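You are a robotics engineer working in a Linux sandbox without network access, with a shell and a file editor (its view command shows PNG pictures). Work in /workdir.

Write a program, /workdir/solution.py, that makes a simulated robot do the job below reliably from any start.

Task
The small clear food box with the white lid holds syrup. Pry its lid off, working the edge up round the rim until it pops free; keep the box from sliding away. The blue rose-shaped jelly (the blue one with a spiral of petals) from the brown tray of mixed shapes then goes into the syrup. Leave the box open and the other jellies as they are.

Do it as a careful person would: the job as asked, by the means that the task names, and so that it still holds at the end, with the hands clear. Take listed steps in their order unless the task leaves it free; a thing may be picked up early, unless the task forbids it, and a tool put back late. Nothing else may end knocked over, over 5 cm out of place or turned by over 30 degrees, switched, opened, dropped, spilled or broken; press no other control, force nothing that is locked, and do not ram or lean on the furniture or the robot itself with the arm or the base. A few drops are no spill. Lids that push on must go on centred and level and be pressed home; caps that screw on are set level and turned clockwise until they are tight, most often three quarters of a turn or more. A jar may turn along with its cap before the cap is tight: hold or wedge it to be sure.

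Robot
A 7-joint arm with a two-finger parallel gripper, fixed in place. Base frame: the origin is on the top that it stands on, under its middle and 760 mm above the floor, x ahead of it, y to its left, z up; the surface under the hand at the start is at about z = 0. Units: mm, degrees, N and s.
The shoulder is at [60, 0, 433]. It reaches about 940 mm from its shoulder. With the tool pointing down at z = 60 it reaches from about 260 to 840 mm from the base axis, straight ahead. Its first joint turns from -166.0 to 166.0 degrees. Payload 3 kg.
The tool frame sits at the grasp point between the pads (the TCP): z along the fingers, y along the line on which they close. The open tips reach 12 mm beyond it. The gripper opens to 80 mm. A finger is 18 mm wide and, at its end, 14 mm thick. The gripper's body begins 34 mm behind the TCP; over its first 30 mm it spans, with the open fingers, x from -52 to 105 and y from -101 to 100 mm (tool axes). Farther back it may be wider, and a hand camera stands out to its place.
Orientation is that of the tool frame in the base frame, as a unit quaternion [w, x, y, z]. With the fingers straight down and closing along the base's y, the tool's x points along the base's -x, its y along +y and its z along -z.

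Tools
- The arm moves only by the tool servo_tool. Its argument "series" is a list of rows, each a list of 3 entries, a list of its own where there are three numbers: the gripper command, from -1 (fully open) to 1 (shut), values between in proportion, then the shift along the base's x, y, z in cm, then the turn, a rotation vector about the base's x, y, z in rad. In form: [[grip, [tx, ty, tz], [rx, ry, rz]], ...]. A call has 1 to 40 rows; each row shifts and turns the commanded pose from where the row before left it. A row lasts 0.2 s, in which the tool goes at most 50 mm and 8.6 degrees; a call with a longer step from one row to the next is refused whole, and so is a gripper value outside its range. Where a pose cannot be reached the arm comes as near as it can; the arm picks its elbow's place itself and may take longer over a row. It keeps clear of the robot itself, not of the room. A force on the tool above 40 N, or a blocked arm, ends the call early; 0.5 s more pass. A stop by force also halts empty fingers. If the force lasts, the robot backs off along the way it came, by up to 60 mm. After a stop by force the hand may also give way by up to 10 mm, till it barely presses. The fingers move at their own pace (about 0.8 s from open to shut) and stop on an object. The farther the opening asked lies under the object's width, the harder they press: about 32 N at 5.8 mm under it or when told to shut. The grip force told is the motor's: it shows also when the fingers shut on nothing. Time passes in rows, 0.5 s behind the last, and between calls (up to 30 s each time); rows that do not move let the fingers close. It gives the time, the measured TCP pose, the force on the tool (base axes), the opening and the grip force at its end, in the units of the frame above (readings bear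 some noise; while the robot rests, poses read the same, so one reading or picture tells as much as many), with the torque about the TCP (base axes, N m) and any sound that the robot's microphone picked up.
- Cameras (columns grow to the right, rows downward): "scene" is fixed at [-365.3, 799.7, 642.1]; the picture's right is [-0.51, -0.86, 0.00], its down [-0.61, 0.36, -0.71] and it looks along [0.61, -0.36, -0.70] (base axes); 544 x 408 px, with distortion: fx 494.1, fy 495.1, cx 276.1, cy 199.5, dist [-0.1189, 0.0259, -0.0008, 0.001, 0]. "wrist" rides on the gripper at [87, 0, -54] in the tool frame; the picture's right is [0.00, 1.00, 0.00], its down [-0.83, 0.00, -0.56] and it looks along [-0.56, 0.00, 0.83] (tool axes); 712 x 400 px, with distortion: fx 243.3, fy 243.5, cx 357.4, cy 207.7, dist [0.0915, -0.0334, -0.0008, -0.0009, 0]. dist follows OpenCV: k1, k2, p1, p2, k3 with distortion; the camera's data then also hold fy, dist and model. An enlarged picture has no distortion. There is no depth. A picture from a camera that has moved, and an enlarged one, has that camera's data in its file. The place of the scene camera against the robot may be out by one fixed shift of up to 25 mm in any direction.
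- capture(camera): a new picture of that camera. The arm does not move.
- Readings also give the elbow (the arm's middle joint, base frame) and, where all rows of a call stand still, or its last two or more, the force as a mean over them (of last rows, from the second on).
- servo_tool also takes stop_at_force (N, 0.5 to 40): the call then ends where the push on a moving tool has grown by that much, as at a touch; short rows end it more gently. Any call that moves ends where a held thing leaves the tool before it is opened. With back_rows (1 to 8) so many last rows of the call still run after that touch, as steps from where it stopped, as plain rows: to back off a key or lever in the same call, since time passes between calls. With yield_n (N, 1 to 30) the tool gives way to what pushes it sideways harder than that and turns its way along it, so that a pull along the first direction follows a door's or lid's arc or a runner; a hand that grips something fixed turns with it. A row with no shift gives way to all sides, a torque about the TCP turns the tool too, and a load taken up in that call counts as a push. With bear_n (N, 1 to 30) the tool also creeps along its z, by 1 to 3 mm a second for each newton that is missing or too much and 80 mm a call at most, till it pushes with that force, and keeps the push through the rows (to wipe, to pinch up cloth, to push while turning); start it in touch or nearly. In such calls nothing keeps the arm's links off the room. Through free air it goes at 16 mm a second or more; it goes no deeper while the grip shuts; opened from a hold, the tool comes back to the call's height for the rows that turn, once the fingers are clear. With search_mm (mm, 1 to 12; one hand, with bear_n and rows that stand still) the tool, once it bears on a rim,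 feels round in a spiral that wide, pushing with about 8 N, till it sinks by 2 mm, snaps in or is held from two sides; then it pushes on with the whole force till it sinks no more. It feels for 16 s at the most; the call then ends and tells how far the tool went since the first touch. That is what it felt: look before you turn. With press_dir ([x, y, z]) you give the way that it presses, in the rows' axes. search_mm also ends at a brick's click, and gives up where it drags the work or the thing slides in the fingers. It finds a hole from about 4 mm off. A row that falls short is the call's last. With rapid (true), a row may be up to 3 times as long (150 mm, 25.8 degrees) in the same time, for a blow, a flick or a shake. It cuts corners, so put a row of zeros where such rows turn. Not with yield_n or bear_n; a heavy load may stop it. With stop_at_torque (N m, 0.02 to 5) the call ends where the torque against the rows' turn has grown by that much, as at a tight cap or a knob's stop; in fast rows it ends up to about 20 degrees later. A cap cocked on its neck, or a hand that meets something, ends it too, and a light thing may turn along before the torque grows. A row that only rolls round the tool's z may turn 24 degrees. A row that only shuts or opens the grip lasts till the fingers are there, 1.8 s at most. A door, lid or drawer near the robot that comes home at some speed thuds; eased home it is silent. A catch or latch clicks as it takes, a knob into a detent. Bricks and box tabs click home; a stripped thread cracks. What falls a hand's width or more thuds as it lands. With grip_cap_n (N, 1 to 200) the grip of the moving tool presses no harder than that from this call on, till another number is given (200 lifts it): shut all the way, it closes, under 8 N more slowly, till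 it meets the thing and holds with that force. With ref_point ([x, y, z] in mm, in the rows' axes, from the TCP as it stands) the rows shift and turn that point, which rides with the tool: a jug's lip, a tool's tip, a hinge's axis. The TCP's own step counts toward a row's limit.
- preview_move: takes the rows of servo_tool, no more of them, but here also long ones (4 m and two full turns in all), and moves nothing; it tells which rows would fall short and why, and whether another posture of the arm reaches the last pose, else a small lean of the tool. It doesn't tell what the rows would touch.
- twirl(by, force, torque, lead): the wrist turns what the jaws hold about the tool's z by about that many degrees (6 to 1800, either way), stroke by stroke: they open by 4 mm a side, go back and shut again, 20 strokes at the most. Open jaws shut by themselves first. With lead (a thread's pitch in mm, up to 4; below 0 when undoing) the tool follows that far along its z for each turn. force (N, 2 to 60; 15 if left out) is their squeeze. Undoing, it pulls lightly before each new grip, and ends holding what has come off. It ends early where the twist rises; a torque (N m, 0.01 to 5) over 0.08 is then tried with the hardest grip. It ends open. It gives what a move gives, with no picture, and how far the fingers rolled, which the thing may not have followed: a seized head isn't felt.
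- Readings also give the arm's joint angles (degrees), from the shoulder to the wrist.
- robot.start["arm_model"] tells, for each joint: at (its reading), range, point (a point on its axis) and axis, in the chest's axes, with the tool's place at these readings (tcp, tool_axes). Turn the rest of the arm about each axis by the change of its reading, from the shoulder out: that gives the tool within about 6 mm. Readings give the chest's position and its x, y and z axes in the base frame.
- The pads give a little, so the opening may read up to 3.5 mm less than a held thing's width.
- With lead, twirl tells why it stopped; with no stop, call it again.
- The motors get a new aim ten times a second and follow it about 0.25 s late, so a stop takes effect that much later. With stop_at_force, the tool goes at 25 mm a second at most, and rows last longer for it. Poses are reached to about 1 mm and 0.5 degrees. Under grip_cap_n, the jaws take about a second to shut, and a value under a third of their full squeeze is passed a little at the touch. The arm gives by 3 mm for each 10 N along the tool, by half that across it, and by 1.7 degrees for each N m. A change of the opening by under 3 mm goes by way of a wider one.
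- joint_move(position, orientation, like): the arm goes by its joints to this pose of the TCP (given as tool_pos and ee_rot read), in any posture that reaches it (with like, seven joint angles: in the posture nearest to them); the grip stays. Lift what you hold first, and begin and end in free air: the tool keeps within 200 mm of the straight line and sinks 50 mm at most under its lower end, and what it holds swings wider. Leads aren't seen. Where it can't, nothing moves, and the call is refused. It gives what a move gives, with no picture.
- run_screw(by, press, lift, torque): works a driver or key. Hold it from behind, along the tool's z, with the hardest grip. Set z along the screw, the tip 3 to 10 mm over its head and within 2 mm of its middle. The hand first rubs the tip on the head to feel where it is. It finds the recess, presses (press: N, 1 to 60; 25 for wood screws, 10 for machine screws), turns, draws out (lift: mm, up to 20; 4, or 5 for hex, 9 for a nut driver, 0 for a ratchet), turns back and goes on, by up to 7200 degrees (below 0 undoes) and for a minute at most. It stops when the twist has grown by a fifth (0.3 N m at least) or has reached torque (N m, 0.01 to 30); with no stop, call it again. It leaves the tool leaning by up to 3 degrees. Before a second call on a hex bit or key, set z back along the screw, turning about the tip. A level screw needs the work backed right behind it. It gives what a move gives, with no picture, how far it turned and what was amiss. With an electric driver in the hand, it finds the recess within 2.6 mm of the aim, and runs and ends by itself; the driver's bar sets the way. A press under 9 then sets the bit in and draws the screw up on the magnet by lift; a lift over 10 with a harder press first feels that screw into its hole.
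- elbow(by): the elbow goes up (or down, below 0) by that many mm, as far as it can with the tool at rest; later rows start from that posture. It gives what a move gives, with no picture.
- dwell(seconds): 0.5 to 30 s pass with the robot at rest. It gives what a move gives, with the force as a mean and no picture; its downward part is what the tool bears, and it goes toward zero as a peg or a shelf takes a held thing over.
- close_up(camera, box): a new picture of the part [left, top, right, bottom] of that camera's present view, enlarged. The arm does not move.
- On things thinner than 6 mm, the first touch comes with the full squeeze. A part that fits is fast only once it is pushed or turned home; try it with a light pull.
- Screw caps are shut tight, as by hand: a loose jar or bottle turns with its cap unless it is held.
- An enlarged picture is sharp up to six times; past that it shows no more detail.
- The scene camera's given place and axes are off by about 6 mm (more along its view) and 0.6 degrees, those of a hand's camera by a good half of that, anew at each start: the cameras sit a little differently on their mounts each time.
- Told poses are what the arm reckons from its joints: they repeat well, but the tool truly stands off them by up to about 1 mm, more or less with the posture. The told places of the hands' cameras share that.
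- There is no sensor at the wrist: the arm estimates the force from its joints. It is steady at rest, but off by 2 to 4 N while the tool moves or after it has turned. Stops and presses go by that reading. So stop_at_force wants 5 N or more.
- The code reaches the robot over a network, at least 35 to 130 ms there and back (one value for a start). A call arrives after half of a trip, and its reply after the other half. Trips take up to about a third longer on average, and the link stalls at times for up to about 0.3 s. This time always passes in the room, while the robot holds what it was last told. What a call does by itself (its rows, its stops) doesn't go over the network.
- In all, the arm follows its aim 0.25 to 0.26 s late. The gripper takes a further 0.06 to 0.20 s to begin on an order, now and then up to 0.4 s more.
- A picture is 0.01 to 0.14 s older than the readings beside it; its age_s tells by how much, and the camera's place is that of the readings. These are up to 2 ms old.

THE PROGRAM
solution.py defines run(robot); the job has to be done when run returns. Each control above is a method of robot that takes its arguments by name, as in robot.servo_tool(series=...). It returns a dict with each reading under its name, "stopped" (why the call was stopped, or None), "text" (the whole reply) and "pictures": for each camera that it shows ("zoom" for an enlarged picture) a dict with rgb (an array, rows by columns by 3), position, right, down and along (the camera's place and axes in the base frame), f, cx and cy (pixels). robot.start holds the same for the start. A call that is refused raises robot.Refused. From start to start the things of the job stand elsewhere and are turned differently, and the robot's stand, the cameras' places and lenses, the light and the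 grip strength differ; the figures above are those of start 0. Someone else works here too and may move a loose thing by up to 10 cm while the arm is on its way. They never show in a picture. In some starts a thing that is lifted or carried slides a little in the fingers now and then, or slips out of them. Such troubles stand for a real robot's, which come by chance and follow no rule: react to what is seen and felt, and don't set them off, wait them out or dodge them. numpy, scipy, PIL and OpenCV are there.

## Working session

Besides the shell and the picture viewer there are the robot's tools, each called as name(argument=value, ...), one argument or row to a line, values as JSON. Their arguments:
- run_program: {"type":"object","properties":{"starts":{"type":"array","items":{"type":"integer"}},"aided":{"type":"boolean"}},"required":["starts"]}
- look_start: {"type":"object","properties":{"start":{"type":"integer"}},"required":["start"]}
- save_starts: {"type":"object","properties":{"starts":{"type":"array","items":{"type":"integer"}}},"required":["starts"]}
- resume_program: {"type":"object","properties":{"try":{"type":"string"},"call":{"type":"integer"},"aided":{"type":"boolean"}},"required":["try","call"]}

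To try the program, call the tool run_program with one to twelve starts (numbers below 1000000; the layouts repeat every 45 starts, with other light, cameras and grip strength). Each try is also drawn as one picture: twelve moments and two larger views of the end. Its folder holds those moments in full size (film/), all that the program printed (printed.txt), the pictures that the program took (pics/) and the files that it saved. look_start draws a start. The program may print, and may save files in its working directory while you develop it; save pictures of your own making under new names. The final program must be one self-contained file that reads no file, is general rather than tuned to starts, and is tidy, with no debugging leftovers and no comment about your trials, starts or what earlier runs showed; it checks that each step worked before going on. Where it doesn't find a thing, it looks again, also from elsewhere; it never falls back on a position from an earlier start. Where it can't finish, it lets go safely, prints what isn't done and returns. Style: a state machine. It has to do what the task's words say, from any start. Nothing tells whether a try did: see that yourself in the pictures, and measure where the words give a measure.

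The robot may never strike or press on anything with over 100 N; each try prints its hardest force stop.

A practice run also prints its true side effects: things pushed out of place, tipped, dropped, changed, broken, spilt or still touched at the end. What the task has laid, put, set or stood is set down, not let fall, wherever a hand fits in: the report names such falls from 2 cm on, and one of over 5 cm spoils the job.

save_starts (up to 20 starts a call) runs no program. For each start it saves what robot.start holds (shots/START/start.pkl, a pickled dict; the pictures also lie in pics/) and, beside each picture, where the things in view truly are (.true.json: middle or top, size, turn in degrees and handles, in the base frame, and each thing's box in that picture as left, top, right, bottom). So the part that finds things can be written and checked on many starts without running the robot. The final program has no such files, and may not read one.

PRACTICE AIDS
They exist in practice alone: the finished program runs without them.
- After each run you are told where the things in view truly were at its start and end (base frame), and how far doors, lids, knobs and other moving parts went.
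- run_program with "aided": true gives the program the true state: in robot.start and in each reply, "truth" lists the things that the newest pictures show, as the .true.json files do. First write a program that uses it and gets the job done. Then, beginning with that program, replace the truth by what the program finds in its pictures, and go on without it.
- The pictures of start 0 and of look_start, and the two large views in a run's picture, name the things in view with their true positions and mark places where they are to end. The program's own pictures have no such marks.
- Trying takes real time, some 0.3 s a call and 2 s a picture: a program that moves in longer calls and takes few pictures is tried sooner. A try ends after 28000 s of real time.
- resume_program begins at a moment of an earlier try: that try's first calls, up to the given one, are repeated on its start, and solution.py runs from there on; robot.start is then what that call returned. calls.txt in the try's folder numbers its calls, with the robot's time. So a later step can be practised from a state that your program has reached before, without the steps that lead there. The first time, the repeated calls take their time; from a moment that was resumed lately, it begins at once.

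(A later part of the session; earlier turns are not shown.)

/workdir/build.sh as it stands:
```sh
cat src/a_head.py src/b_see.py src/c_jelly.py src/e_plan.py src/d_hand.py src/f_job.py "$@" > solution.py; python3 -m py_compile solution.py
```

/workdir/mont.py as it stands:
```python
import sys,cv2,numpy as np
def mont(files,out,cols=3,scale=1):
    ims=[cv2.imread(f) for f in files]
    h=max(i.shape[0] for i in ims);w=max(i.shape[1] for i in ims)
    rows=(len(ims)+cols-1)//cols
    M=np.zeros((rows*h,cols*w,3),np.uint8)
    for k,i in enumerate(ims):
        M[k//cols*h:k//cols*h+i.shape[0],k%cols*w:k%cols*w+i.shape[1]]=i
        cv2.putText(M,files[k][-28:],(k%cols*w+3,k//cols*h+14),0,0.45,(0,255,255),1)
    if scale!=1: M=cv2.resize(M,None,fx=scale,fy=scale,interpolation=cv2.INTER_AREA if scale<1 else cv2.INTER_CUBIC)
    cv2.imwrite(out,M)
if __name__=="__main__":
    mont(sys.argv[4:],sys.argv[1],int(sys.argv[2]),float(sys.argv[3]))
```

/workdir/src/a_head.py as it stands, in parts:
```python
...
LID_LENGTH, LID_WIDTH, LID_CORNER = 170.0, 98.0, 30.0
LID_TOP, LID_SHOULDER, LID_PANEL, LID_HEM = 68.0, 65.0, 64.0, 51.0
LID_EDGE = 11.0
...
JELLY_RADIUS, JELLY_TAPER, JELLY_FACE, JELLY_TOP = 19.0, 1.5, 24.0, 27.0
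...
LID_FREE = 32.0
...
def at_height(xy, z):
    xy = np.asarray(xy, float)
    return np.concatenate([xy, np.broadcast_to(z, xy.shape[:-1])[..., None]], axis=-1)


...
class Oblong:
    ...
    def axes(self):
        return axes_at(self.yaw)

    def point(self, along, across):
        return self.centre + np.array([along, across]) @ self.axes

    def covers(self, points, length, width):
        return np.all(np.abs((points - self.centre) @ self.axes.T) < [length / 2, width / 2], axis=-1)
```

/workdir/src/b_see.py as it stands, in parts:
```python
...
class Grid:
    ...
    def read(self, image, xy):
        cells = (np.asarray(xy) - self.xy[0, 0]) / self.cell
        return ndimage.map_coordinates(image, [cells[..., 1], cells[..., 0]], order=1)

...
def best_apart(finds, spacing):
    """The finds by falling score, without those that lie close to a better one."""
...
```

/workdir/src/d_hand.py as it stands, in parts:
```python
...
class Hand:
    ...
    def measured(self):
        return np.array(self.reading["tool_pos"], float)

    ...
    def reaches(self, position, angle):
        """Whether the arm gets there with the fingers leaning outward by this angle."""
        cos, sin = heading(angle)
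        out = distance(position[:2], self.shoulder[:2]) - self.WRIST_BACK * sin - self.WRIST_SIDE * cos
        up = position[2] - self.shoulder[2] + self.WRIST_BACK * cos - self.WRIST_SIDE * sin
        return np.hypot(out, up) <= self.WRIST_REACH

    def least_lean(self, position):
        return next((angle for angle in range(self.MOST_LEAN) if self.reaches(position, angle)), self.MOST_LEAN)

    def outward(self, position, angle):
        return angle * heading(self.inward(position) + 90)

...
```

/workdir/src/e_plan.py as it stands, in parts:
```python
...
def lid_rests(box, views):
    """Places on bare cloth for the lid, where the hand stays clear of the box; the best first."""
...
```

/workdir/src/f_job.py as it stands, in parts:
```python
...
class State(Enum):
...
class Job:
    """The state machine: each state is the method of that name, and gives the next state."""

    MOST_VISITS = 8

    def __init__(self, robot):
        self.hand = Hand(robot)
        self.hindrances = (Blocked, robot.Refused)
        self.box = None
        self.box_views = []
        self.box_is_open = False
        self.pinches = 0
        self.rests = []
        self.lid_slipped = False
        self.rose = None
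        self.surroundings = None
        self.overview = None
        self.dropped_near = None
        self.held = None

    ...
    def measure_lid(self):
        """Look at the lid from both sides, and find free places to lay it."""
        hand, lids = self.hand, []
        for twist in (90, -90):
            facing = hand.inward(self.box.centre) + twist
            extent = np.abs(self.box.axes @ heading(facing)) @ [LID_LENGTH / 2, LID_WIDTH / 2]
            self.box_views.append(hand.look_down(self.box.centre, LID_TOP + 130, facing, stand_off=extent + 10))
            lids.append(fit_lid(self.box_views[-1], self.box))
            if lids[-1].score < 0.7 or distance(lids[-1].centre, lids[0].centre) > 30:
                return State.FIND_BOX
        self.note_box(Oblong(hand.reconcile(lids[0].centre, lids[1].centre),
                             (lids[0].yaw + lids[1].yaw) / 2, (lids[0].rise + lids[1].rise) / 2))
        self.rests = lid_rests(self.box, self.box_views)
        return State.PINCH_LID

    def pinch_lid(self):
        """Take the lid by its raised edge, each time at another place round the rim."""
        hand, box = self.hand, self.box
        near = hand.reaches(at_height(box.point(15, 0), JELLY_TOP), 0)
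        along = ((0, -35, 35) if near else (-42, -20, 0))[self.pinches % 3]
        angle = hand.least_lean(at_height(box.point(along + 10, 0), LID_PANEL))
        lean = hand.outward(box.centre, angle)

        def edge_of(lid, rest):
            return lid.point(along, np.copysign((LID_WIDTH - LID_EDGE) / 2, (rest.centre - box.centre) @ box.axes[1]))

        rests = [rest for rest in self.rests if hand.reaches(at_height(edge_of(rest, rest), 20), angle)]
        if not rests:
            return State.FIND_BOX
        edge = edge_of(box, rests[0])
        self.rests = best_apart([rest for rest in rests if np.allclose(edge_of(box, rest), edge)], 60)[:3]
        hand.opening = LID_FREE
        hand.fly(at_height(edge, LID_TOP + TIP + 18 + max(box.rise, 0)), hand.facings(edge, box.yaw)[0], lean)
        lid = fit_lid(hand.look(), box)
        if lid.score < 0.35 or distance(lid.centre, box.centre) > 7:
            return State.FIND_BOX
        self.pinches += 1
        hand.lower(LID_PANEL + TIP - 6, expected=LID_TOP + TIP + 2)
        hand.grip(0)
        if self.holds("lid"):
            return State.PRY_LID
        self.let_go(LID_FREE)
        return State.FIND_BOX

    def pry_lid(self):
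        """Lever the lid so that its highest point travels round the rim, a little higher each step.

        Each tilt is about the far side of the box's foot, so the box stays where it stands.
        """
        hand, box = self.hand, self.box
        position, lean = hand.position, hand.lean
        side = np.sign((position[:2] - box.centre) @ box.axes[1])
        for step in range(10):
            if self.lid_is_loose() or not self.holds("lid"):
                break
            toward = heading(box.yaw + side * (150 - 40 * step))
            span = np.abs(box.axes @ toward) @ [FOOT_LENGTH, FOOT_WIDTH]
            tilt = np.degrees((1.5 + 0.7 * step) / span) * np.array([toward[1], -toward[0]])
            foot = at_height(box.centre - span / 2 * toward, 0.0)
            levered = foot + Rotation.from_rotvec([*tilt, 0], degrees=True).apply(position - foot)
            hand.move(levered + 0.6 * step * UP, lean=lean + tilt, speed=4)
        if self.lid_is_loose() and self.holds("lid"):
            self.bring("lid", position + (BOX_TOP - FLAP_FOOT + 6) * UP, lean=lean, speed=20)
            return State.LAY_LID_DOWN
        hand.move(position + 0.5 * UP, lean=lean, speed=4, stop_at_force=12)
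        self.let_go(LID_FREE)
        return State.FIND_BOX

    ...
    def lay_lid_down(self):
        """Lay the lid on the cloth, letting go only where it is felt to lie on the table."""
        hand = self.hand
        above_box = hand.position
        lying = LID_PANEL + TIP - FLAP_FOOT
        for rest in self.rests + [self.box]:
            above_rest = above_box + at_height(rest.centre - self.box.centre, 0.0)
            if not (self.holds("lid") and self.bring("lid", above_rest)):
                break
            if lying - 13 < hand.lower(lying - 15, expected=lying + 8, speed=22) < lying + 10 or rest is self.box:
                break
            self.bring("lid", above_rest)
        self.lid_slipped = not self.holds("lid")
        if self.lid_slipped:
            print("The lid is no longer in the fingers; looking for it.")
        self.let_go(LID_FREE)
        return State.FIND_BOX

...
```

```bash
cd /workdir && for s in 10 15 11; do echo == $s; sed -n '/DROPPED/,$p' runs/022_start$s/log.txt | sed 's/cam\[[^]]*\]//; s/cpu0\.. //' | cut -c1-200; done; for s in 22 25 29; do echo == $s; sed -n '/PINCH/,/FIND_ROSE/p' runs/022_start$s/log.txt | sed 's/cam\[[^]]*\]//; s/cpu0\.. //; s/| lly[^|]*//' | cut -c1-200|head -16; done
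```

```text
== 10
DROPPED at [113.  656.4 100. ]
PRINT CARRY_ROSE was hindered: the held thing left the tool
61 CARRY_ROSE 102.6 [112. 656. 100.] l0 w0.0 box [  1.1 670.6] y90 r0  || box [1,674,30] -90 t0 | lly [115,659,30]  t | lid [121,692,13] -90 t3 
PRINT The jelly is no longer in the fingers; looking for it.
62 CARRY_ROSE 104.2 [112. 656. 100.] l0 w44.2 box [  1.1 670.6] y90 r0  || box [1,674,30] -90 t0 | lly [115,659,30]  t | lid [121,692,13] -90 t3 
72 CHECK_ROSE 116.6 [ -5. 704. 160.] l0 w44.2 cpu1.1 box [  1.9 672.9] y90 r0  || box [1,674,30] -90 t0 | lly [115,659,30]  t | lid [121,692,13] -90 t3 
81 FIND_ROSE 126.5 [123. 624. 220.] l0 w44.2 cpu1.7 rose [113.8 671.3]  || box [1,674,30] -90 t0 | lly [115,659,30]  t | lid [121,692,13] -90 t3 
87 MEASURE_ROSE 136.0 [ 85. 673. 140.] l0 w44.2 rose [114.  661.7]  deep 77 -17.2 shallow 81 -15.9 || box [1,674,30] -90 t0 | lly [115,659,30]  t | lid [121,692,13] -90 t3 
92 PICK_ROSE 151.9 [114. 661. 100.] l0 w34.1  || box [1,674,30] -90 t0 | lly [114,660,94]  t | lid [119,693,13] -90 t3 
94 CARRY_ROSE 154.5 [-28. 672. 100.] l0 w34.0 box [  3.4 674.4] y90 r0  || box [1,674,30] -90 t0 | lly [-30,671,93]  t | lid [119,693,13] -90 t3 
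98 DIP_ROSE 164.8 [  4. 673. 100.] l0 w43.0  || box [1,674,30] -90 t0 | lly [-1,674,14]  t | lid [119,693,13] -90 t3 
105 CHECK_ROSE 173.1 [ 31. 676. 160.] l0 w43.0 box [  0.4 674.4] y90 r0  || box [1,674,30] -90 t0 | lly [-1,674,14]  t | lid [119,693,13] -90 t3 
PRINT Done: the lid is off and the blue rose jelly is in the syrup.
== 15
DROPPED at [546.3 412.3 100. ]
PRINT CARRY_ROSE was hindered: the held thing left the tool
69 CARRY_ROSE 120.3 [546. 413. 100.] l0 w0.0 box [433.9 602.4] y45 r0  || box [433,602,30] -135 t0 | lly [527,433,13]  t | lid [506,526,13] -136 t3 
PRINT The jelly is no longer in the fingers; looking for it.
70 CARRY_ROSE 122.0 [546. 413. 100.] l0 w44.2 box [433.9 602.4] y45 r0  || box [433,602,30] -135 t0 | lly [527,433,13]  t | lid [506,526,13] -136 t3 
80 CHECK_ROSE 135.8 [449. 628. 159.] l0 w44.2 cpu1.0 box [433.2 600.1] y45 r0  || box [433,602,30] -135 t0 | lly [527,433,13]  t | lid [506,526,13] -136 t3 
89 FIND_ROSE 146.0 [515. 419. 221.] l0 w44.2 cpu1.9 rose [530.9 433.8]  || box [433,602,30] -135 t0 | lly [527,433,13]  t | lid [506,526,13] -136 t3 
95 MEASURE_ROSE 156.1 [550. 411. 140.] l0 w44.2 rose [530.9 433.8]  deep 132 25.8 shallow 132 26.9 || box [433,602,30] -135 t0 | lly [527,433,13]  t | lid [506,526,13] -136 t3 
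99 PICK_ROSE 174.3 [532. 433.  98.] l0 w35.9  || box [433,602,30] -135 t0 | lly [529,435,98]  t | lid [506,526,13] -136 t3 
101 CARRY_ROSE 177.7 [412. 620.  99.] l0 w35.9 box [435.  601.2] y45 r0  || box [433,602,30] -135 t0 | lly [409,621,98]  t | lid [506,526,13] -136 t3 
105 DIP_ROSE 188.3 [435. 600.  98.] l0 w42.8  || box [433,602,30] -135 t0 | lly [434,602,17]  t | lid [506,526,13] -136 t3 
109 CHECK_ROSE 190.6 [410. 616. 159.] l0 w42.8 box [434.7 602.4] y45 r0  || box [433,602,30] -135 t0 | lly [434,602,17]  t | lid [506,526,13] -136 t3 
PRINT Done: the lid is off and the blue rose jelly is in the syrup.
== 11
DROPPED at [306.6 636.1  83.6]
PRINT The jelly is no longer in the fingers; looking for it.
64 PICK_ROSE 105.0 [307. 636.  84.] l0 w44.4  || box [50,605,30] -90 t0 | lid [170,700,13] -90 t3 | lly [314,629,13]  t 
74 CHECK_ROSE 118.8 [ 49. 633. 161.] l0 w44.4 cpu1.0 box [ 50.1 601.4] y90 r0  || box [50,605,30] -90 t0 | lid [170,700,13] -90 t3 | lly [314,629,13]  t 
86 FIND_ROSE 131.8 [297. 615. 220.] l0 w44.4 cpu2.4 rose [314.3 628.4]  || box [50,605,30] -90 t0 | lid [170,700,13] -90 t3 | lly [314,629,13]  t 
92 MEASURE_ROSE 141.6 [340. 618. 140.] l0 w44.4 rose [313.1 628.2]  deep 24 1.5 shallow 23 3.1 || box [50,605,30] -90 t0 | lid [170,700,13] -90 t3 | lly [314,629,13]  t 
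96 PICK_ROSE 156.1 [314. 628. 100.] l0 w35.6  || box [50,605,30] -90 t0 | lid [170,700,13] -90 t3 | lly [316,628,98]  t 
98 CARRY_ROSE 159.5 [ 82. 601. 100.] l0 w35.6 box [ 48.6 602.1] y90 r0  || box [50,605,30] -90 t0 | lid [170,700,13] -90 t3 | lly [83,600,99]  t 
102 DIP_ROSE 169.9 [ 50. 602. 100.] l0 w42.7  || box [50,605,30] -90 t0 | lid [170,700,13] -90 t3 | lly [52,601,14]  t 
106 CHECK_ROSE 172.1 [ 80. 602. 160.] l0 w42.7 box [ 48.6 602.9] y90 r0  || box [50,605,30] -90 t0 | lid [170,700,13] -90 t3 | lly [52,601,14]  t 
PRINT Done: the lid is off and the blue rose jelly is in the syrup.
== 22
11 PINCH_LID 20.0 [-43. 546.  76.] l0 w10.8 rests [[20.0, 110.0, 0], [-45.0, 110.0, -3], [80.0, 110.0, -4]] || box [0,544,30] -90 t0 | lid [0,544,59] -90 t0 
17 PRY_LID 28.8 [-44. 546. 103.] l0 w10.8  || box [-1,542,30] -90 t0 | lid [-1,544,85] -90 t1 ['pop']
DROPPED at [-65.4 549.9 103.2]
PRINT The lid is no longer in the fingers; looking for it.
22 LAY_LID_DOWN 36.1 [-65. 550. 113.] l0 w32.1  || box [-1,542,30] -90 t0 | lid [-73,553,40] -96 t44 
26 FIND_BOX 39.8 [  9. 462. 300.] l0 w32.1 box [ -2.4 541.7] y90 r0  || box [-1,542,30] -90 t0 | lid [-73,553,40] -96 t44 
29 NUDGE_LID 50.6 [-91. 541.  75.] l0 w0.0  || box [-3,542,30] -90 t0 | lid [-93,561,13] -90 t3 
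33 FIND_BOX 54.9 [  8. 459. 301.] l0 w0.0 box [ -2.4 540.7] y90 r0  || box [-3,542,30] -90 t0 | lid [-93,561,13] -90 t3 
41 FIND_ROSE 64.2 [226. 475. 360.] l0 w44.1 rose [255.8 618.9]  || box [-3,542,30] -90 t0 | lid [-93,561,13] -90 t3 
== 25
11 PINCH_LID 20.0 [462. 572.  76.] l0 w10.7 rests [[0.0, -120.0, 7], [-60.0, -120.0, 5], [60.0, -120.0, 5]] || box [431,601,30] -135 t0 | lid [431,601,59] -135 t0 
16 PRY_LID 27.6 [463. 572. 103.] l0 w10.7  || box [430,601,30] -135 t0 | lid [432,601,86] -135 t0 
DROPPED at [509.1 525.5 103.3]
PRINT The lid is no longer in the fingers; looking for it.
21 LAY_LID_DOWN 35.1 [509. 525. 113.] l0 w32.0  || box [430,601,30] -135 t0 | lid [473,556,42] -136 t47 
31 FIND_BOX 41.7 [378. 536. 300.] l0 w32.0 box [424.1 604.6] y45 r0  || box [430,601,30] -135 t0 | lid [473,556,42] -136 t47 
34 NUDGE_LID 52.6 [488. 541.  76.] l0 w0.0  || box [430,601,30] -135 t0 | lid [498,535,13] -134 t3 
38 FIND_BOX 56.6 [380. 534. 300.] l0 w0.0 box [430.1 599.6] y45 r0  || box [430,601,30] -135 t0 | lid [498,535,13] -134 t3 
46 FIND_ROSE 67.8 [530. 285. 361.] l0 w44.5 cpu1.1 rose [620.1 256.9]  || box [430,601,30] -135 t0 | lid [498,535,13] -134 t3 
== 29
11 PINCH_LID 21.9 [634. 571.  78.] l13 w10.7 rests [[-15.0, -125.0, 6], [-80.0, -125.0, 3], [-140.0, -110.0, -2]] || box [633,633,30] -135 t0 | lid [633,633,59] -135 t0 
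DROPPED at [633.6 571.2 105.3]
18 PRY_LID 31.3 [633. 571. 114.] l13 w0.0  || box [632,633,30] -135 t0 | lid [635,631,66] -135 t9 ['pop']
PRINT The lid is no longer in the fingers; looking for it.
19 LAY_LID_DOWN 32.9 [633. 571. 114.] l13 w32.0  || box [632,633,30] -135 t0 | lid [635,631,66] -135 t9 
23 FIND_BOX 36.7 [576. 570. 300.] l0 w32.0 box [634.1 629.9] y45 r14  || box [632,633,30] -135 t0 | lid [635,631,66] -135 t9 
27 MEASURE_LID 45.8 [614. 575. 198.] l0 w32.0 box [634.2 630.2] y45 r13  || box [632,633,30] -135 t0 | lid [635,631,66] -135 t9 
33 PINCH_LID 58.1 [652. 587.  82.] l23 w31.9 rests [[-15.0, -120.0, 7], [-80.0, -120.0, 3], [-140.0, -110.0, -2]] || box [632,633,30] -135 t0 | lid [636,629,66] -135 t10 
37 FIND_BOX 62.6 [578. 569. 300.] l0 w32.0 box [634.8 628.8] y45 r13  || box [632,633,30] -135 t0 | lid [636,629,66] -135 t10 
41 MEASURE_LID 72.2 [620. 576. 199.] l0 w32.0 box [635.  628.5] y45 r14  || box [632,633,30] -135 t0 | lid [636,629,66] -135 t10 
43 PINCH_LID 76.0 [668. 598. 113.] l35 w32.0 rests [[-20.0, -120.0, 7], [-80.0, -120.0, 3], [-140.0, -110.0, -2]] || box [632,633,30] -135 t0 | lid [636,629,66] -135 t10 
47 FIND_BOX 80.4 [579. 567. 300.] l0 w32.0 box [634.8 628.8] y45 r13  || box [632,633,30] -135 t0 | lid [636,629,66] -135 t10 
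51 MEASURE_LID 89.7 [618. 575. 197.] l0 w32.0 box [635.  628.5] y45 r14  || box [632,633,30] -135 t0 | lid [636,629,66] -135 t10 
53 PINCH_LID 93.5 [666. 597. 112.] l35 w32.0 rests [[-20.0, -120.0, 7], [-80.0, -120.0, 3], [-140.0, -110.0, -2]] || box [632,633,30] -135 t0 | lid [636,629,66] -135 t10 
57 FIND_BOX 98.0 [579. 567. 300.] l0 w32.0 box [634.9 629. ] y45 r13  || box [632,633,30] -135 t0 | lid [636,629,66] -135 t10 
61 MEASURE_LID 107.3 [615. 572. 198.] l0 w32.0 box [635.  628.6] y45 r14  || box [632,633,30] -135 t0 | lid [636,629,66] -135 t10 
```

```bash
cd /workdir && grep -v "^==" runs/022_start29/moves.txt | awk '$1>=27 && $1<=34 || $1>=41 && $1<=43' | sed 's/| lly[^|]*//' | cut -c1-230; grep PINCH runs/022_start29/log.txt | cut -c1-60; ls runs/022_start29/pics | grep png | head -22 | tr '\n' ' '; cd runs/022_start29/pics; L=$(ls *wrist.png | sed -n '6,9p;13p;17p'); python3 ../../../mont.py ../../../v/a.png 2 1.1 $L
```

```text
27 capture {'camera': 'wrist'}
28 49.4 [651.6, 586.8, 111.3] [41 72  6 58 -8 27  2] [-0.2, 0.0, 1.5] 32.0 0.1  box [632,633,30] -135 t0 | lid [635,631,66] -135 t9
29 capture {'camera': 'wrist'}
30 53.4 [651.9, 587.1, 82.6] [41 77  6 54 -8 27  2] [-1.0, -0.4, 3.5] 32.0 0.1 ['stopped in row 16: the force on the tool changed by as much as was asked; the commanded po'] box [632,633,30] -135 t0 | lid [635,631,66] -135 t9
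31 54.8 [652.0, 587.0, 82.2] [41 77  6 54 -8 27  2] [1.6, -0.7, 2.3] 32.0 0.0 ['stopped in row 4: the force on the tool changed by as much as was asked; the commanded pos'] box [632,633,30] -135 t0 | lid [635,631,66] -135 t9
32 56.4 [651.4, 587.1, 81.5] [41 77  6 54 -8 27  2] [0.0, -0.9, -1.1] 0.0 24.0  box [632,633,30] -135 t0 | lid [646,619,64] -135 t13
33 58.1 [651.7, 587.1, 82.5] [41 77  6 54 -8 27  2] [0.8, -0.4, 0.6] 31.9 0.0  box [632,633,30] -135 t0 | lid [636,629,66] -135 t10
34 59.5 [651.2, 586.6, 139.4] [40 68  6 62 -8 28  2] [1.1, 0.5, -1.8] 32.0 0.1  box [632,633,30] -135 t0 | lid [636,629,66] -135 t10
41 capture {'camera': 'wrist'}
42 76.0 [668.1, 597.5, 113.2] [ 39  75   8  58 -12  12   4] [1.0, -0.1, -2.1] 32.0 0.1  box [632,633,30] -135 t0 | lid [636,629,66] -135 t10
43 capture {'camera': 'wrist'}
11 PINCH_LID 21.9 [634. 571.  78.] l13 w10.7 cpu0.1 rests [[
33 PINCH_LID 58.1 [652. 587.  82.] l23 w31.9 cpu0.2 rests [[
43 PINCH_LID 76.0 [668. 598. 113.] l35 w32.0 cpu0.2 rests [[
53 PINCH_LID 93.5 [666. 597. 112.] l35 w32.0 cpu0.2 rests [[
63 PINCH_LID 111.1 [666. 597. 113.] l35 w32.0 cpu0.2 rests [
77 PINCH_LID 137.8 [667. 597.  82.] l35 w31.9 cpu0.2 rests [
90 PINCH_LID 162.8 [636. 566.  82.] l12 w31.9 cpu0.2 rests [
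103 PINCH_LID 187.4 [654. 582.  82.] l22 w31.9 cpu0.2 rests 
000_scene.png 000_wrist.png 001_scene.png 003_wrist.png 006_wrist.png 009_wrist.png 011_wrist.png 028_wrist.png 031_wrist.png 034_wrist.png 036_wrist.png 046_wrist.png 049_wrist.png 052_wrist.png 054_wrist.png 059_wrist.png 062_wrist.png 065_wrist.png 067_wrist.png 072_wrist.png 075_wrist.png 078_wrist.png 
```

View /workdir/v/a.png

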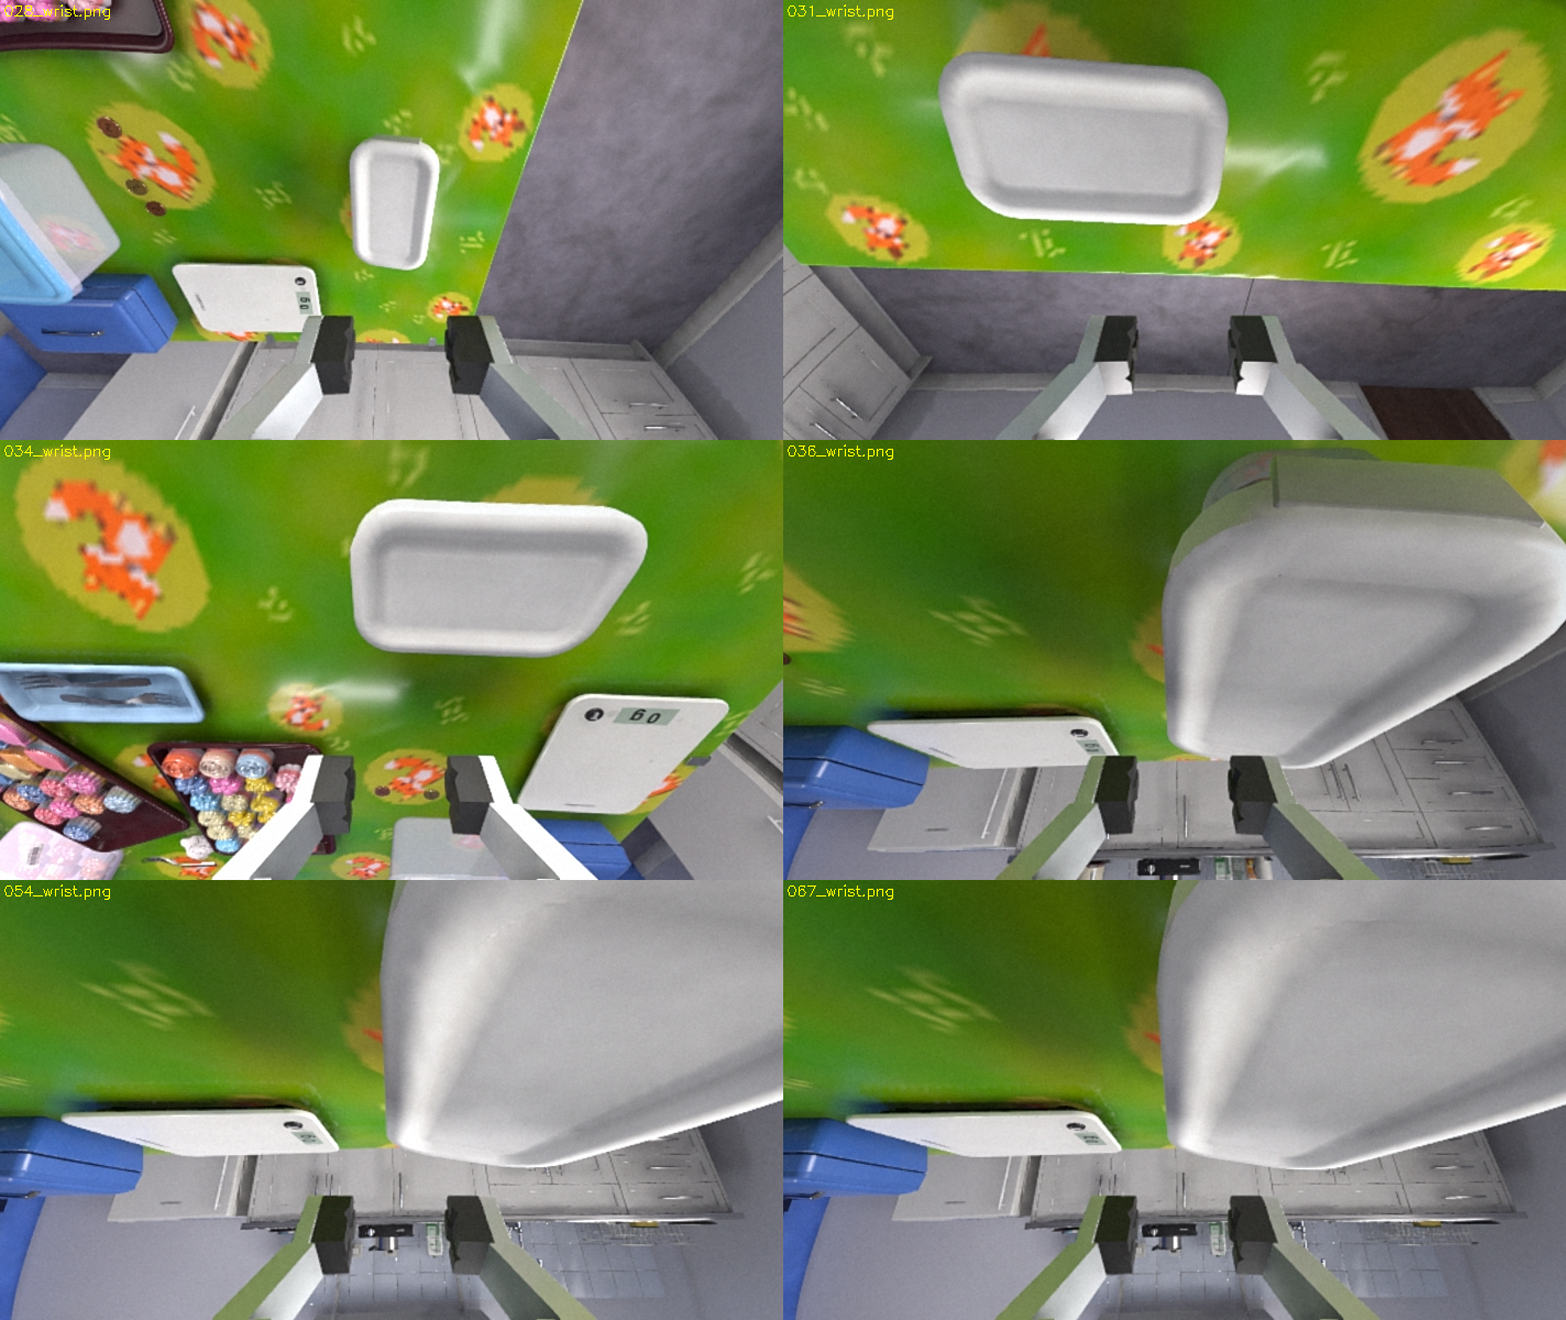

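```bash
cd /workdir && python3 - <<'E'
s=open('src/f_job.py').read()
a=s.index('    def pinch_lid'); b=s.index('        hand.opening = LID_FREE')
s=s[:a]+'''    def plan_pinch(self):
        """The place on the rim for the next pinch and the tool's lean; keeps the rests that suit them.

        The first pinch is on the side of the best rest; each further one changes sides.
        """
        hand, box = self.hand, self.box
        near = hand.reaches(at_height(box.point(15, 0), JELLY_TOP), 0)
        along = ((0, -30) if near else (-42, -32))[len(self.pinches) // 2 % 2]
        toward_rest = (self.rests[0].centre - box.centre) @ box.axes[1]
        across = -self.pinches[-1] if self.pinches else np.copysign((LID_WIDTH - LID_EDGE) / 2, toward_rest)
        angle = hand.least_lean(at_height(box.point(along + 10, 0), LID_PANEL))
        self.rests = best_apart([rest for rest in self.rests
                                 if hand.reaches(at_height(rest.point(along, across), 20), angle)
                                 and not box.covers(rest.point(along, across), LID_LENGTH + 60, LID_WIDTH + 110)], 60)
        return along, across, hand.outward(box.centre, angle)

    def pinch_lid(self):
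        """Take the lid by its raised edge, if the box still stands where it was measured."""
        hand, box = self.hand, self.box
        along, across, lean = self.plan_pinch()
        if not self.rests:
            return State.FIND_BOX
        edge = box.point(along, across)
'''+s[b:]
s=s.replace("        self.pinches += 1\n","        self.pinches.append(across)\n").replace("self.pinches = 0","self.pinches = []")
s=s.replace('''        self.rests = lid_rests(self.box, self.box_views)
        return State.PINCH_LID
''','''        self.rests = lid_rests(self.box, self.box_views)
        return State.PINCH_LID if self.rests else State.FIND_BOX
''')
s=s.replace("        side = np.sign((position[:2] - box.centre) @ box.axes[1])\n","        side = np.sign(self.pinches[-1])\n")
s=s.replace("for rest in self.rests + [self.box]:","for rest in self.rests[:3] + [self.box]:")
s=s.replace("MOST_VISITS = 8","MOST_VISITS = 12")
open('src/f_job.py','w').write(s)
E
python3 mkfault.py 29:PRY:1:0 19:LAY:0.06:0 24:PRY:0.9:20 18:LAY:0.11:0 16:CARRY:0.15:85 12:CARRY:0.75:70 && sh build.sh dbg2.py dbg3.py
```

```text
(no output)
```

run_program(
  starts=[29,19,24,18,16,12],
  aided=true,
)

```text
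start 29: the program ran to its end; ended at 224 s after 135 calls; force stops 0; side effects: none; picture: runs/023_start29/film.png
truly, at the start (base frame, mm): food box middle [633.0, 633.0, 30.0], turned -135.0 degrees; rose jelly middle [654.0, 289.0, 13.0]; dessert fork middle [465.0, 267.0, 7.0], turned -133.0 degrees; fork tray middle [482.0, 268.0, 8.0], turned -134.0 degrees; dessert fork middle [498.0, 268.0, 7.0], turned 47.0 degrees; leaf jelly middle [430.0, 136.0, 13.0]
truly, at the end (base frame, mm): food box middle [636.0, 631.0, 30.0], turned -135.0 degrees; rose jelly middle [654.0, 289.0, 13.0]; lid middle [630.0, 634.0, 68.0], turned -134.0 degrees; kitchen scale tare button middle [858.0, 648.0, 19.0], slid to -0.0 (shut 0.0, open 2.0); daisy jelly middle [708.0, 290.0, 12.0]; dessert fork middle [498.0, 268.0, 7.0], turned 47.0 degrees; rose jelly middle [622.0, 259.0, 13.0]; fork tray middle [482.0, 268.0, 8.0], turned -134.0 degrees; kitchen scale middle [958.0, 626.0, 9.0], turned -135.0 degrees; star jelly middle [682.0, 258.0, 13.0]; coin middle [831.0, 350.0, 1.0], turned -55.0 degrees; coin middle [905.0, 431.0, 1.0], turned -135.0 degrees; coin middle [889.0, 401.0, 1.0], turned -95.0 degrees; rose jelly middle [593.0, 230.0, 13.0]; flower jelly middle [745.0, 263.0, 12.0]
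truly, parts that move: kitchen scale tare button slides from 0 (shut) to 2 (open) mm: -0 at the start, -0 to -0 on the way, -0 at the end
The lid is no longer in the fingers; looking for it.
Not done: the lid is not off and the blue rose jelly is not seen in the syrup (no progress at FIND_BOX).

start 19: the program ran to its end; ended at 75 s after 58 calls; force stops 0; side effects: none; picture: runs/023_start19/film.png
truly, at the start (base frame, mm): food box middle [50.0, 602.0, 30.0], turned -90.0 degrees; rose jelly middle [308.0, 617.0, 13.0]; lid middle [50.0, 602.0, 59.0], turned -90.0 degrees; dessert fork middle [190.0, 468.0, 7.0], turned -88.0 degrees; fork tray middle [201.0, 480.0, 8.0], turned -89.0 degrees; dessert fork middle [212.0, 492.0, 7.0], turned 92.0 degrees; rose jelly middle [307.0, 532.0, 13.0]; leaf jelly middle [258.0, 350.0, 13.0]; rose jelly middle [306.0, 573.0, 13.0]; leaf jelly middle [303.0, 373.0, 13.0]; daisy jelly middle [349.0, 529.0, 12.0]; leaf jelly middle [272.0, 314.0, 13.0]; leaf jelly middle [308.0, 337.0, 13.0]; flower jelly middle [349.0, 572.0, 12.0]; blossom jelly middle [350.0, 389.0, 11.0]; star jelly middle [350.0, 615.0, 13.0]
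truly, at the end (base frame, mm): food box middle [52.0, 601.0, 30.0], turned -90.0 degrees; rose jelly middle [308.0, 617.0, 13.0]; lid middle [62.0, 610.0, 70.0], turned -89.0 degrees; fork tray middle [201.0, 480.0, 8.0], turned -89.0 degrees; dessert fork middle [190.0, 468.0, 7.0], turned -88.0 degrees; dessert fork middle [212.0, 492.0, 7.0], turned 92.0 degrees; rose jelly middle [306.0, 573.0, 13.0]; rose jelly middle [307.0, 532.0, 13.0]; flower jelly middle [349.0, 572.0, 12.0]; daisy jelly middle [349.0, 529.0, 12.0]; leaf jelly middle [258.0, 350.0, 13.0]; star jelly middle [350.0, 615.0, 13.0]; daisy jelly middle [345.0, 655.0, 12.0]; leaf jelly middle [303.0, 373.0, 13.0]; leaf jelly middle [272.0, 314.0, 13.0]; swirl jelly middle [392.0, 573.0, 14.0]
The lid is no longer in the fingers; looking for it.
Not done: the lid is not off and the blue rose jelly is not seen in the syrup (the box is nowhere to be seen).

start 24: the program ran to its end; ended at 153 s after 94 calls; force stops 0; side effects: none; picture: runs/023_start24/film.png
truly, at the start (base frame, mm): food box middle [50.0, 646.0, 30.0], turned -90.0 degrees; rose jelly middle [308.0, 567.0, 13.0]; blossom jelly middle [365.0, 297.0, 11.0]; blossom jelly middle [350.0, 339.0, 11.0]; blossom jelly middle [402.0, 322.0, 11.0]; blossom jelly middle [397.0, 365.0, 11.0]; leaf jelly middle [303.0, 323.0, 13.0]; leaf jelly middle [308.0, 286.0, 13.0]; blossom jelly middle [379.0, 255.0, 11.0]; blossom jelly middle [415.0, 280.0, 11.0]; leaf jelly middle [329.0, 258.0, 13.0]; leaf tray middle [385.0, 282.0, 9.0], turned -63.0 degrees; leaf jelly middle [343.0, 220.0, 13.0]; blossom jelly middle [437.0, 242.0, 11.0]; leaf jelly middle [272.0, 264.0, 13.0]; leaf jelly middle [258.0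, 300.0, 13.0]
truly, at the end (base frame, mm): food box middle [51.0, 645.0, 30.0], turned -90.0 degrees; lid middle [205.0, 640.0, 13.0], turned -94.0 degrees; dessert fork middle [213.0, 442.0, 7.0], turned 92.0 degrees; fork tray middle [201.0, 430.0, 8.0], turned -89.0 degrees; rose jelly middle [306.0, 523.0, 13.0]; dessert fork middle [190.0, 418.0, 7.0], turned -88.0 degrees; daisy jelly middle [345.0, 605.0, 12.0]; rose jelly middle [307.0, 482.0, 13.0]; star jelly middle [350.0, 565.0, 13.0]; flower jelly middle [390.0, 613.0, 12.0]; daisy jelly middle [350.0, 479.0, 12.0]; heart jelly middle [392.0, 563.0, 12.0]; coin middle [390.0, 735.0, 1.0], turned -10.0 degrees; kitchen scale tare button middle [199.0, 965.0, 19.0], slid to -0.0 (shut 0.0, open 2.0); dahlia jelly middle [433.0, 609.0, 13.0]; flower tray middle [418.0, 550.0, 9.0], turned -89.0 degrees
truly, parts that move: kitchen scale tare button slides from 0 (shut) to 2 (open) mm: -0 at the start, -0 to -0 on the way, -0 at the end
The lid is no longer in the fingers; looking for it.
The lid is no longer in the fingers; looking for it.
Done: the lid is off and the blue rose jelly is in the syrup.

start 18: the program ran to its end; ended at 210 s after 143 calls; force stops 0; side effects: none; picture: runs/023_start18/film.png
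truly, at the start (base frame, mm): food box middle [497.0, 535.0, 30.0], turned -135.0 degrees; rose jelly middle [654.0, 219.0, 13.0]; leaf jelly middle [451.0, -15.0, 13.0]; leaf jelly middle [408.0, -5.0, 13.0]; leaf jelly middle [456.0, 20.0, 13.0]; leaf jelly middle [414.0, 30.0, 13.0]; leaf jelly middle [433.0, -51.0, 13.0]; leaf jelly middle [393.0, -38.0, 13.0]; blossom jelly middle [484.0, -52.0, 11.0]; leaf jelly middle [430.0, 65.0, 13.0]; leaf jelly middle [478.0, 50.0, 13.0]; blossom jelly middle [504.0, -13.0, 11.0]; leaf jelly middle [384.0, -73.0, 13.0]; leaf jelly middle [425.0, -88.0, 13.0]; blossom jelly middle [523.0, 28.0, 11.0]; blossom jelly middle [473.0, -95.0, 11.0]
truly, at the end (base frame, mm): food box middle [500.0, 531.0, 30.0], turned -135.0 degrees; rose jelly middle [654.0, 219.0, 13.0]; lid middle [508.0, 523.0, 65.0], turned -134.0 degrees; fork tray middle [482.0, 197.0, 8.0], turned -134.0 degrees; kitchen scale tare button middle [858.0, 577.0, 19.0], slid to -0.0 (shut 0.0, open 2.0); rose jelly middle [622.0, 189.0, 13.0]; daisy jelly middle [707.0, 220.0, 12.0]; rose jelly middle [593.0, 159.0, 13.0]
truly, parts that move: kitchen scale tare button slides from 0 (shut) to 2 (open) mm: -0 at the start, -0 to -0 on the way, -0 at the end
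The lid is no longer in the fingers; looking for it.
Not done: the lid is not off and the blue rose jelly is not seen in the syrup (no progress at FIND_BOX).

start 16: the program ran to its end; ended at 268 s after 156 calls; force stops 0; side effects: none; picture: runs/023_start16/film.png
truly, at the start (base frame, mm): food box middle [115.0, 730.0, 30.0], turned -90.0 degrees; rose jelly middle [308.0, 617.0, 13.0]; blossom jelly middle [350.0, 389.0, 11.0]; blossom jelly middle [397.0, 416.0, 11.0]; blossom jelly middle [402.0, 372.0, 11.0]; leaf jelly middle [303.0, 373.0, 13.0]; blossom jelly middle [365.0, 347.0, 11.0]; daisy jelly middle [349.0, 529.0, 12.0]; leaf jelly middle [308.0, 337.0, 13.0]; dahlia jelly middle [392.0, 531.0, 13.0]; rose jelly middle [307.0, 532.0, 13.0]; blossom jelly middle [415.0, 330.0, 11.0]; leaf tray middle [385.0, 332.0, 9.0], turned -63.0 degrees; leaf jelly middle [329.0, 308.0, 13.0]; leaf jelly middle [258.0, 350.0, 13.0]; blossom jelly middle [379.0, 306.0, 11.0]
truly, at the end (base frame, mm): food box middle [113.0, 728.0, 30.0], turned -90.0 degrees; lid middle [2.0, 729.0, 13.0], turned -90.0 degrees; daisy jelly middle [349.0, 656.0, 12.0]; rose jelly middle [306.0, 574.0, 13.0]; star jelly middle [350.0, 616.0, 13.0]; dessert fork middle [212.0, 492.0, 7.0], turned 92.0 degrees; rose jelly middle [307.0, 532.0, 13.0]; flower jelly middle [391.0, 663.0, 12.0]; fork tray middle [201.0, 480.0, 8.0], turned -89.0 degrees; flower jelly middle [349.0, 572.0, 12.0]; coin middle [390.0, 785.0, 1.0], turned -10.0 degrees; dessert fork middle [190.0, 468.0, 7.0], turned -88.0 degrees; heart jelly middle [392.0, 613.0, 12.0]; daisy jelly middle [349.0, 530.0, 12.0]; kitchen scale tare button middle [199.0, 1015.0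, 19.0], slid to -0.0 (shut 0.0, open 2.0); swirl jelly middle [392.0, 574.0, 14.0]
truly, parts that move: kitchen scale tare button slides from 0 (shut) to 2 (open) mm: -0 at the start, -0 to -0 on the way, -0 at the end
The jelly is no longer in the fingers; looking for it.
CARRY_ROSE was hindered: the held thing left the tool
The jelly is no longer in the fingers; looking for it.
Done: the lid is off and the blue rose jelly is in the syrup.

start 12: the program ran to its end; ended at 272 s after 170 calls; force stops 0; side effects: none; picture: runs/023_start12/film.png
truly, at the start (base frame, mm): food box middle [649.0, 579.0, 30.0], turned -135.0 degrees; rose jelly middle [689.0, 254.0, 13.0]
truly, at the end (base frame, mm): food box middle [651.0, 579.0, 30.0], turned -134.0 degrees; lid middle [721.0, 478.0, 13.0], turned -135.0 degrees; kitchen scale tare button middle [894.0, 613.0, 19.0], slid to -0.0 (shut 0.0, open 2.0); rose jelly middle [657.0, 224.0, 13.0]; coin middle [866.0, 315.0, 1.0], turned -55.0 degrees; star jelly middle [717.0, 223.0, 13.0]; dessert fork middle [533.0, 233.0, 7.0], turned 47.0 degrees; coin middle [940.0, 396.0, 1.0], turned -135.0 degrees; coin middle [924.0, 366.0, 1.0], turned -95.0 degrees; fork tray middle [517.0, 233.0, 8.0], turned -134.0 degrees; rose jelly middle [628.0, 195.0, 13.0]; kitchen scale middle [993.0, 591.0, 9.0], turned -135.0 degrees; flower jelly middle [687.0, 193.0, 12.0]; dessert fork middle [501.0, 232.0, 7.0], turned -133.0 degrees; daisy jelly middle [657.0, 163.0, 12.0]; swirl jelly middle [718.0, 164.0, 14.0]
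truly, parts that move: kitchen scale tare button slides from 0 (shut) to 2 (open) mm: -0 at the start, -0 to -0 on the way, -0 at the end
CARRY_ROSE was hindered: the held thing left the tool
The jelly is no longer in the fingers; looking for it.
The jelly is no longer in the fingers; looking for it.
The jelly is no longer in the fingers; looking for it.
Done: the lid is off and the blue rose jelly is in the syrup.
```

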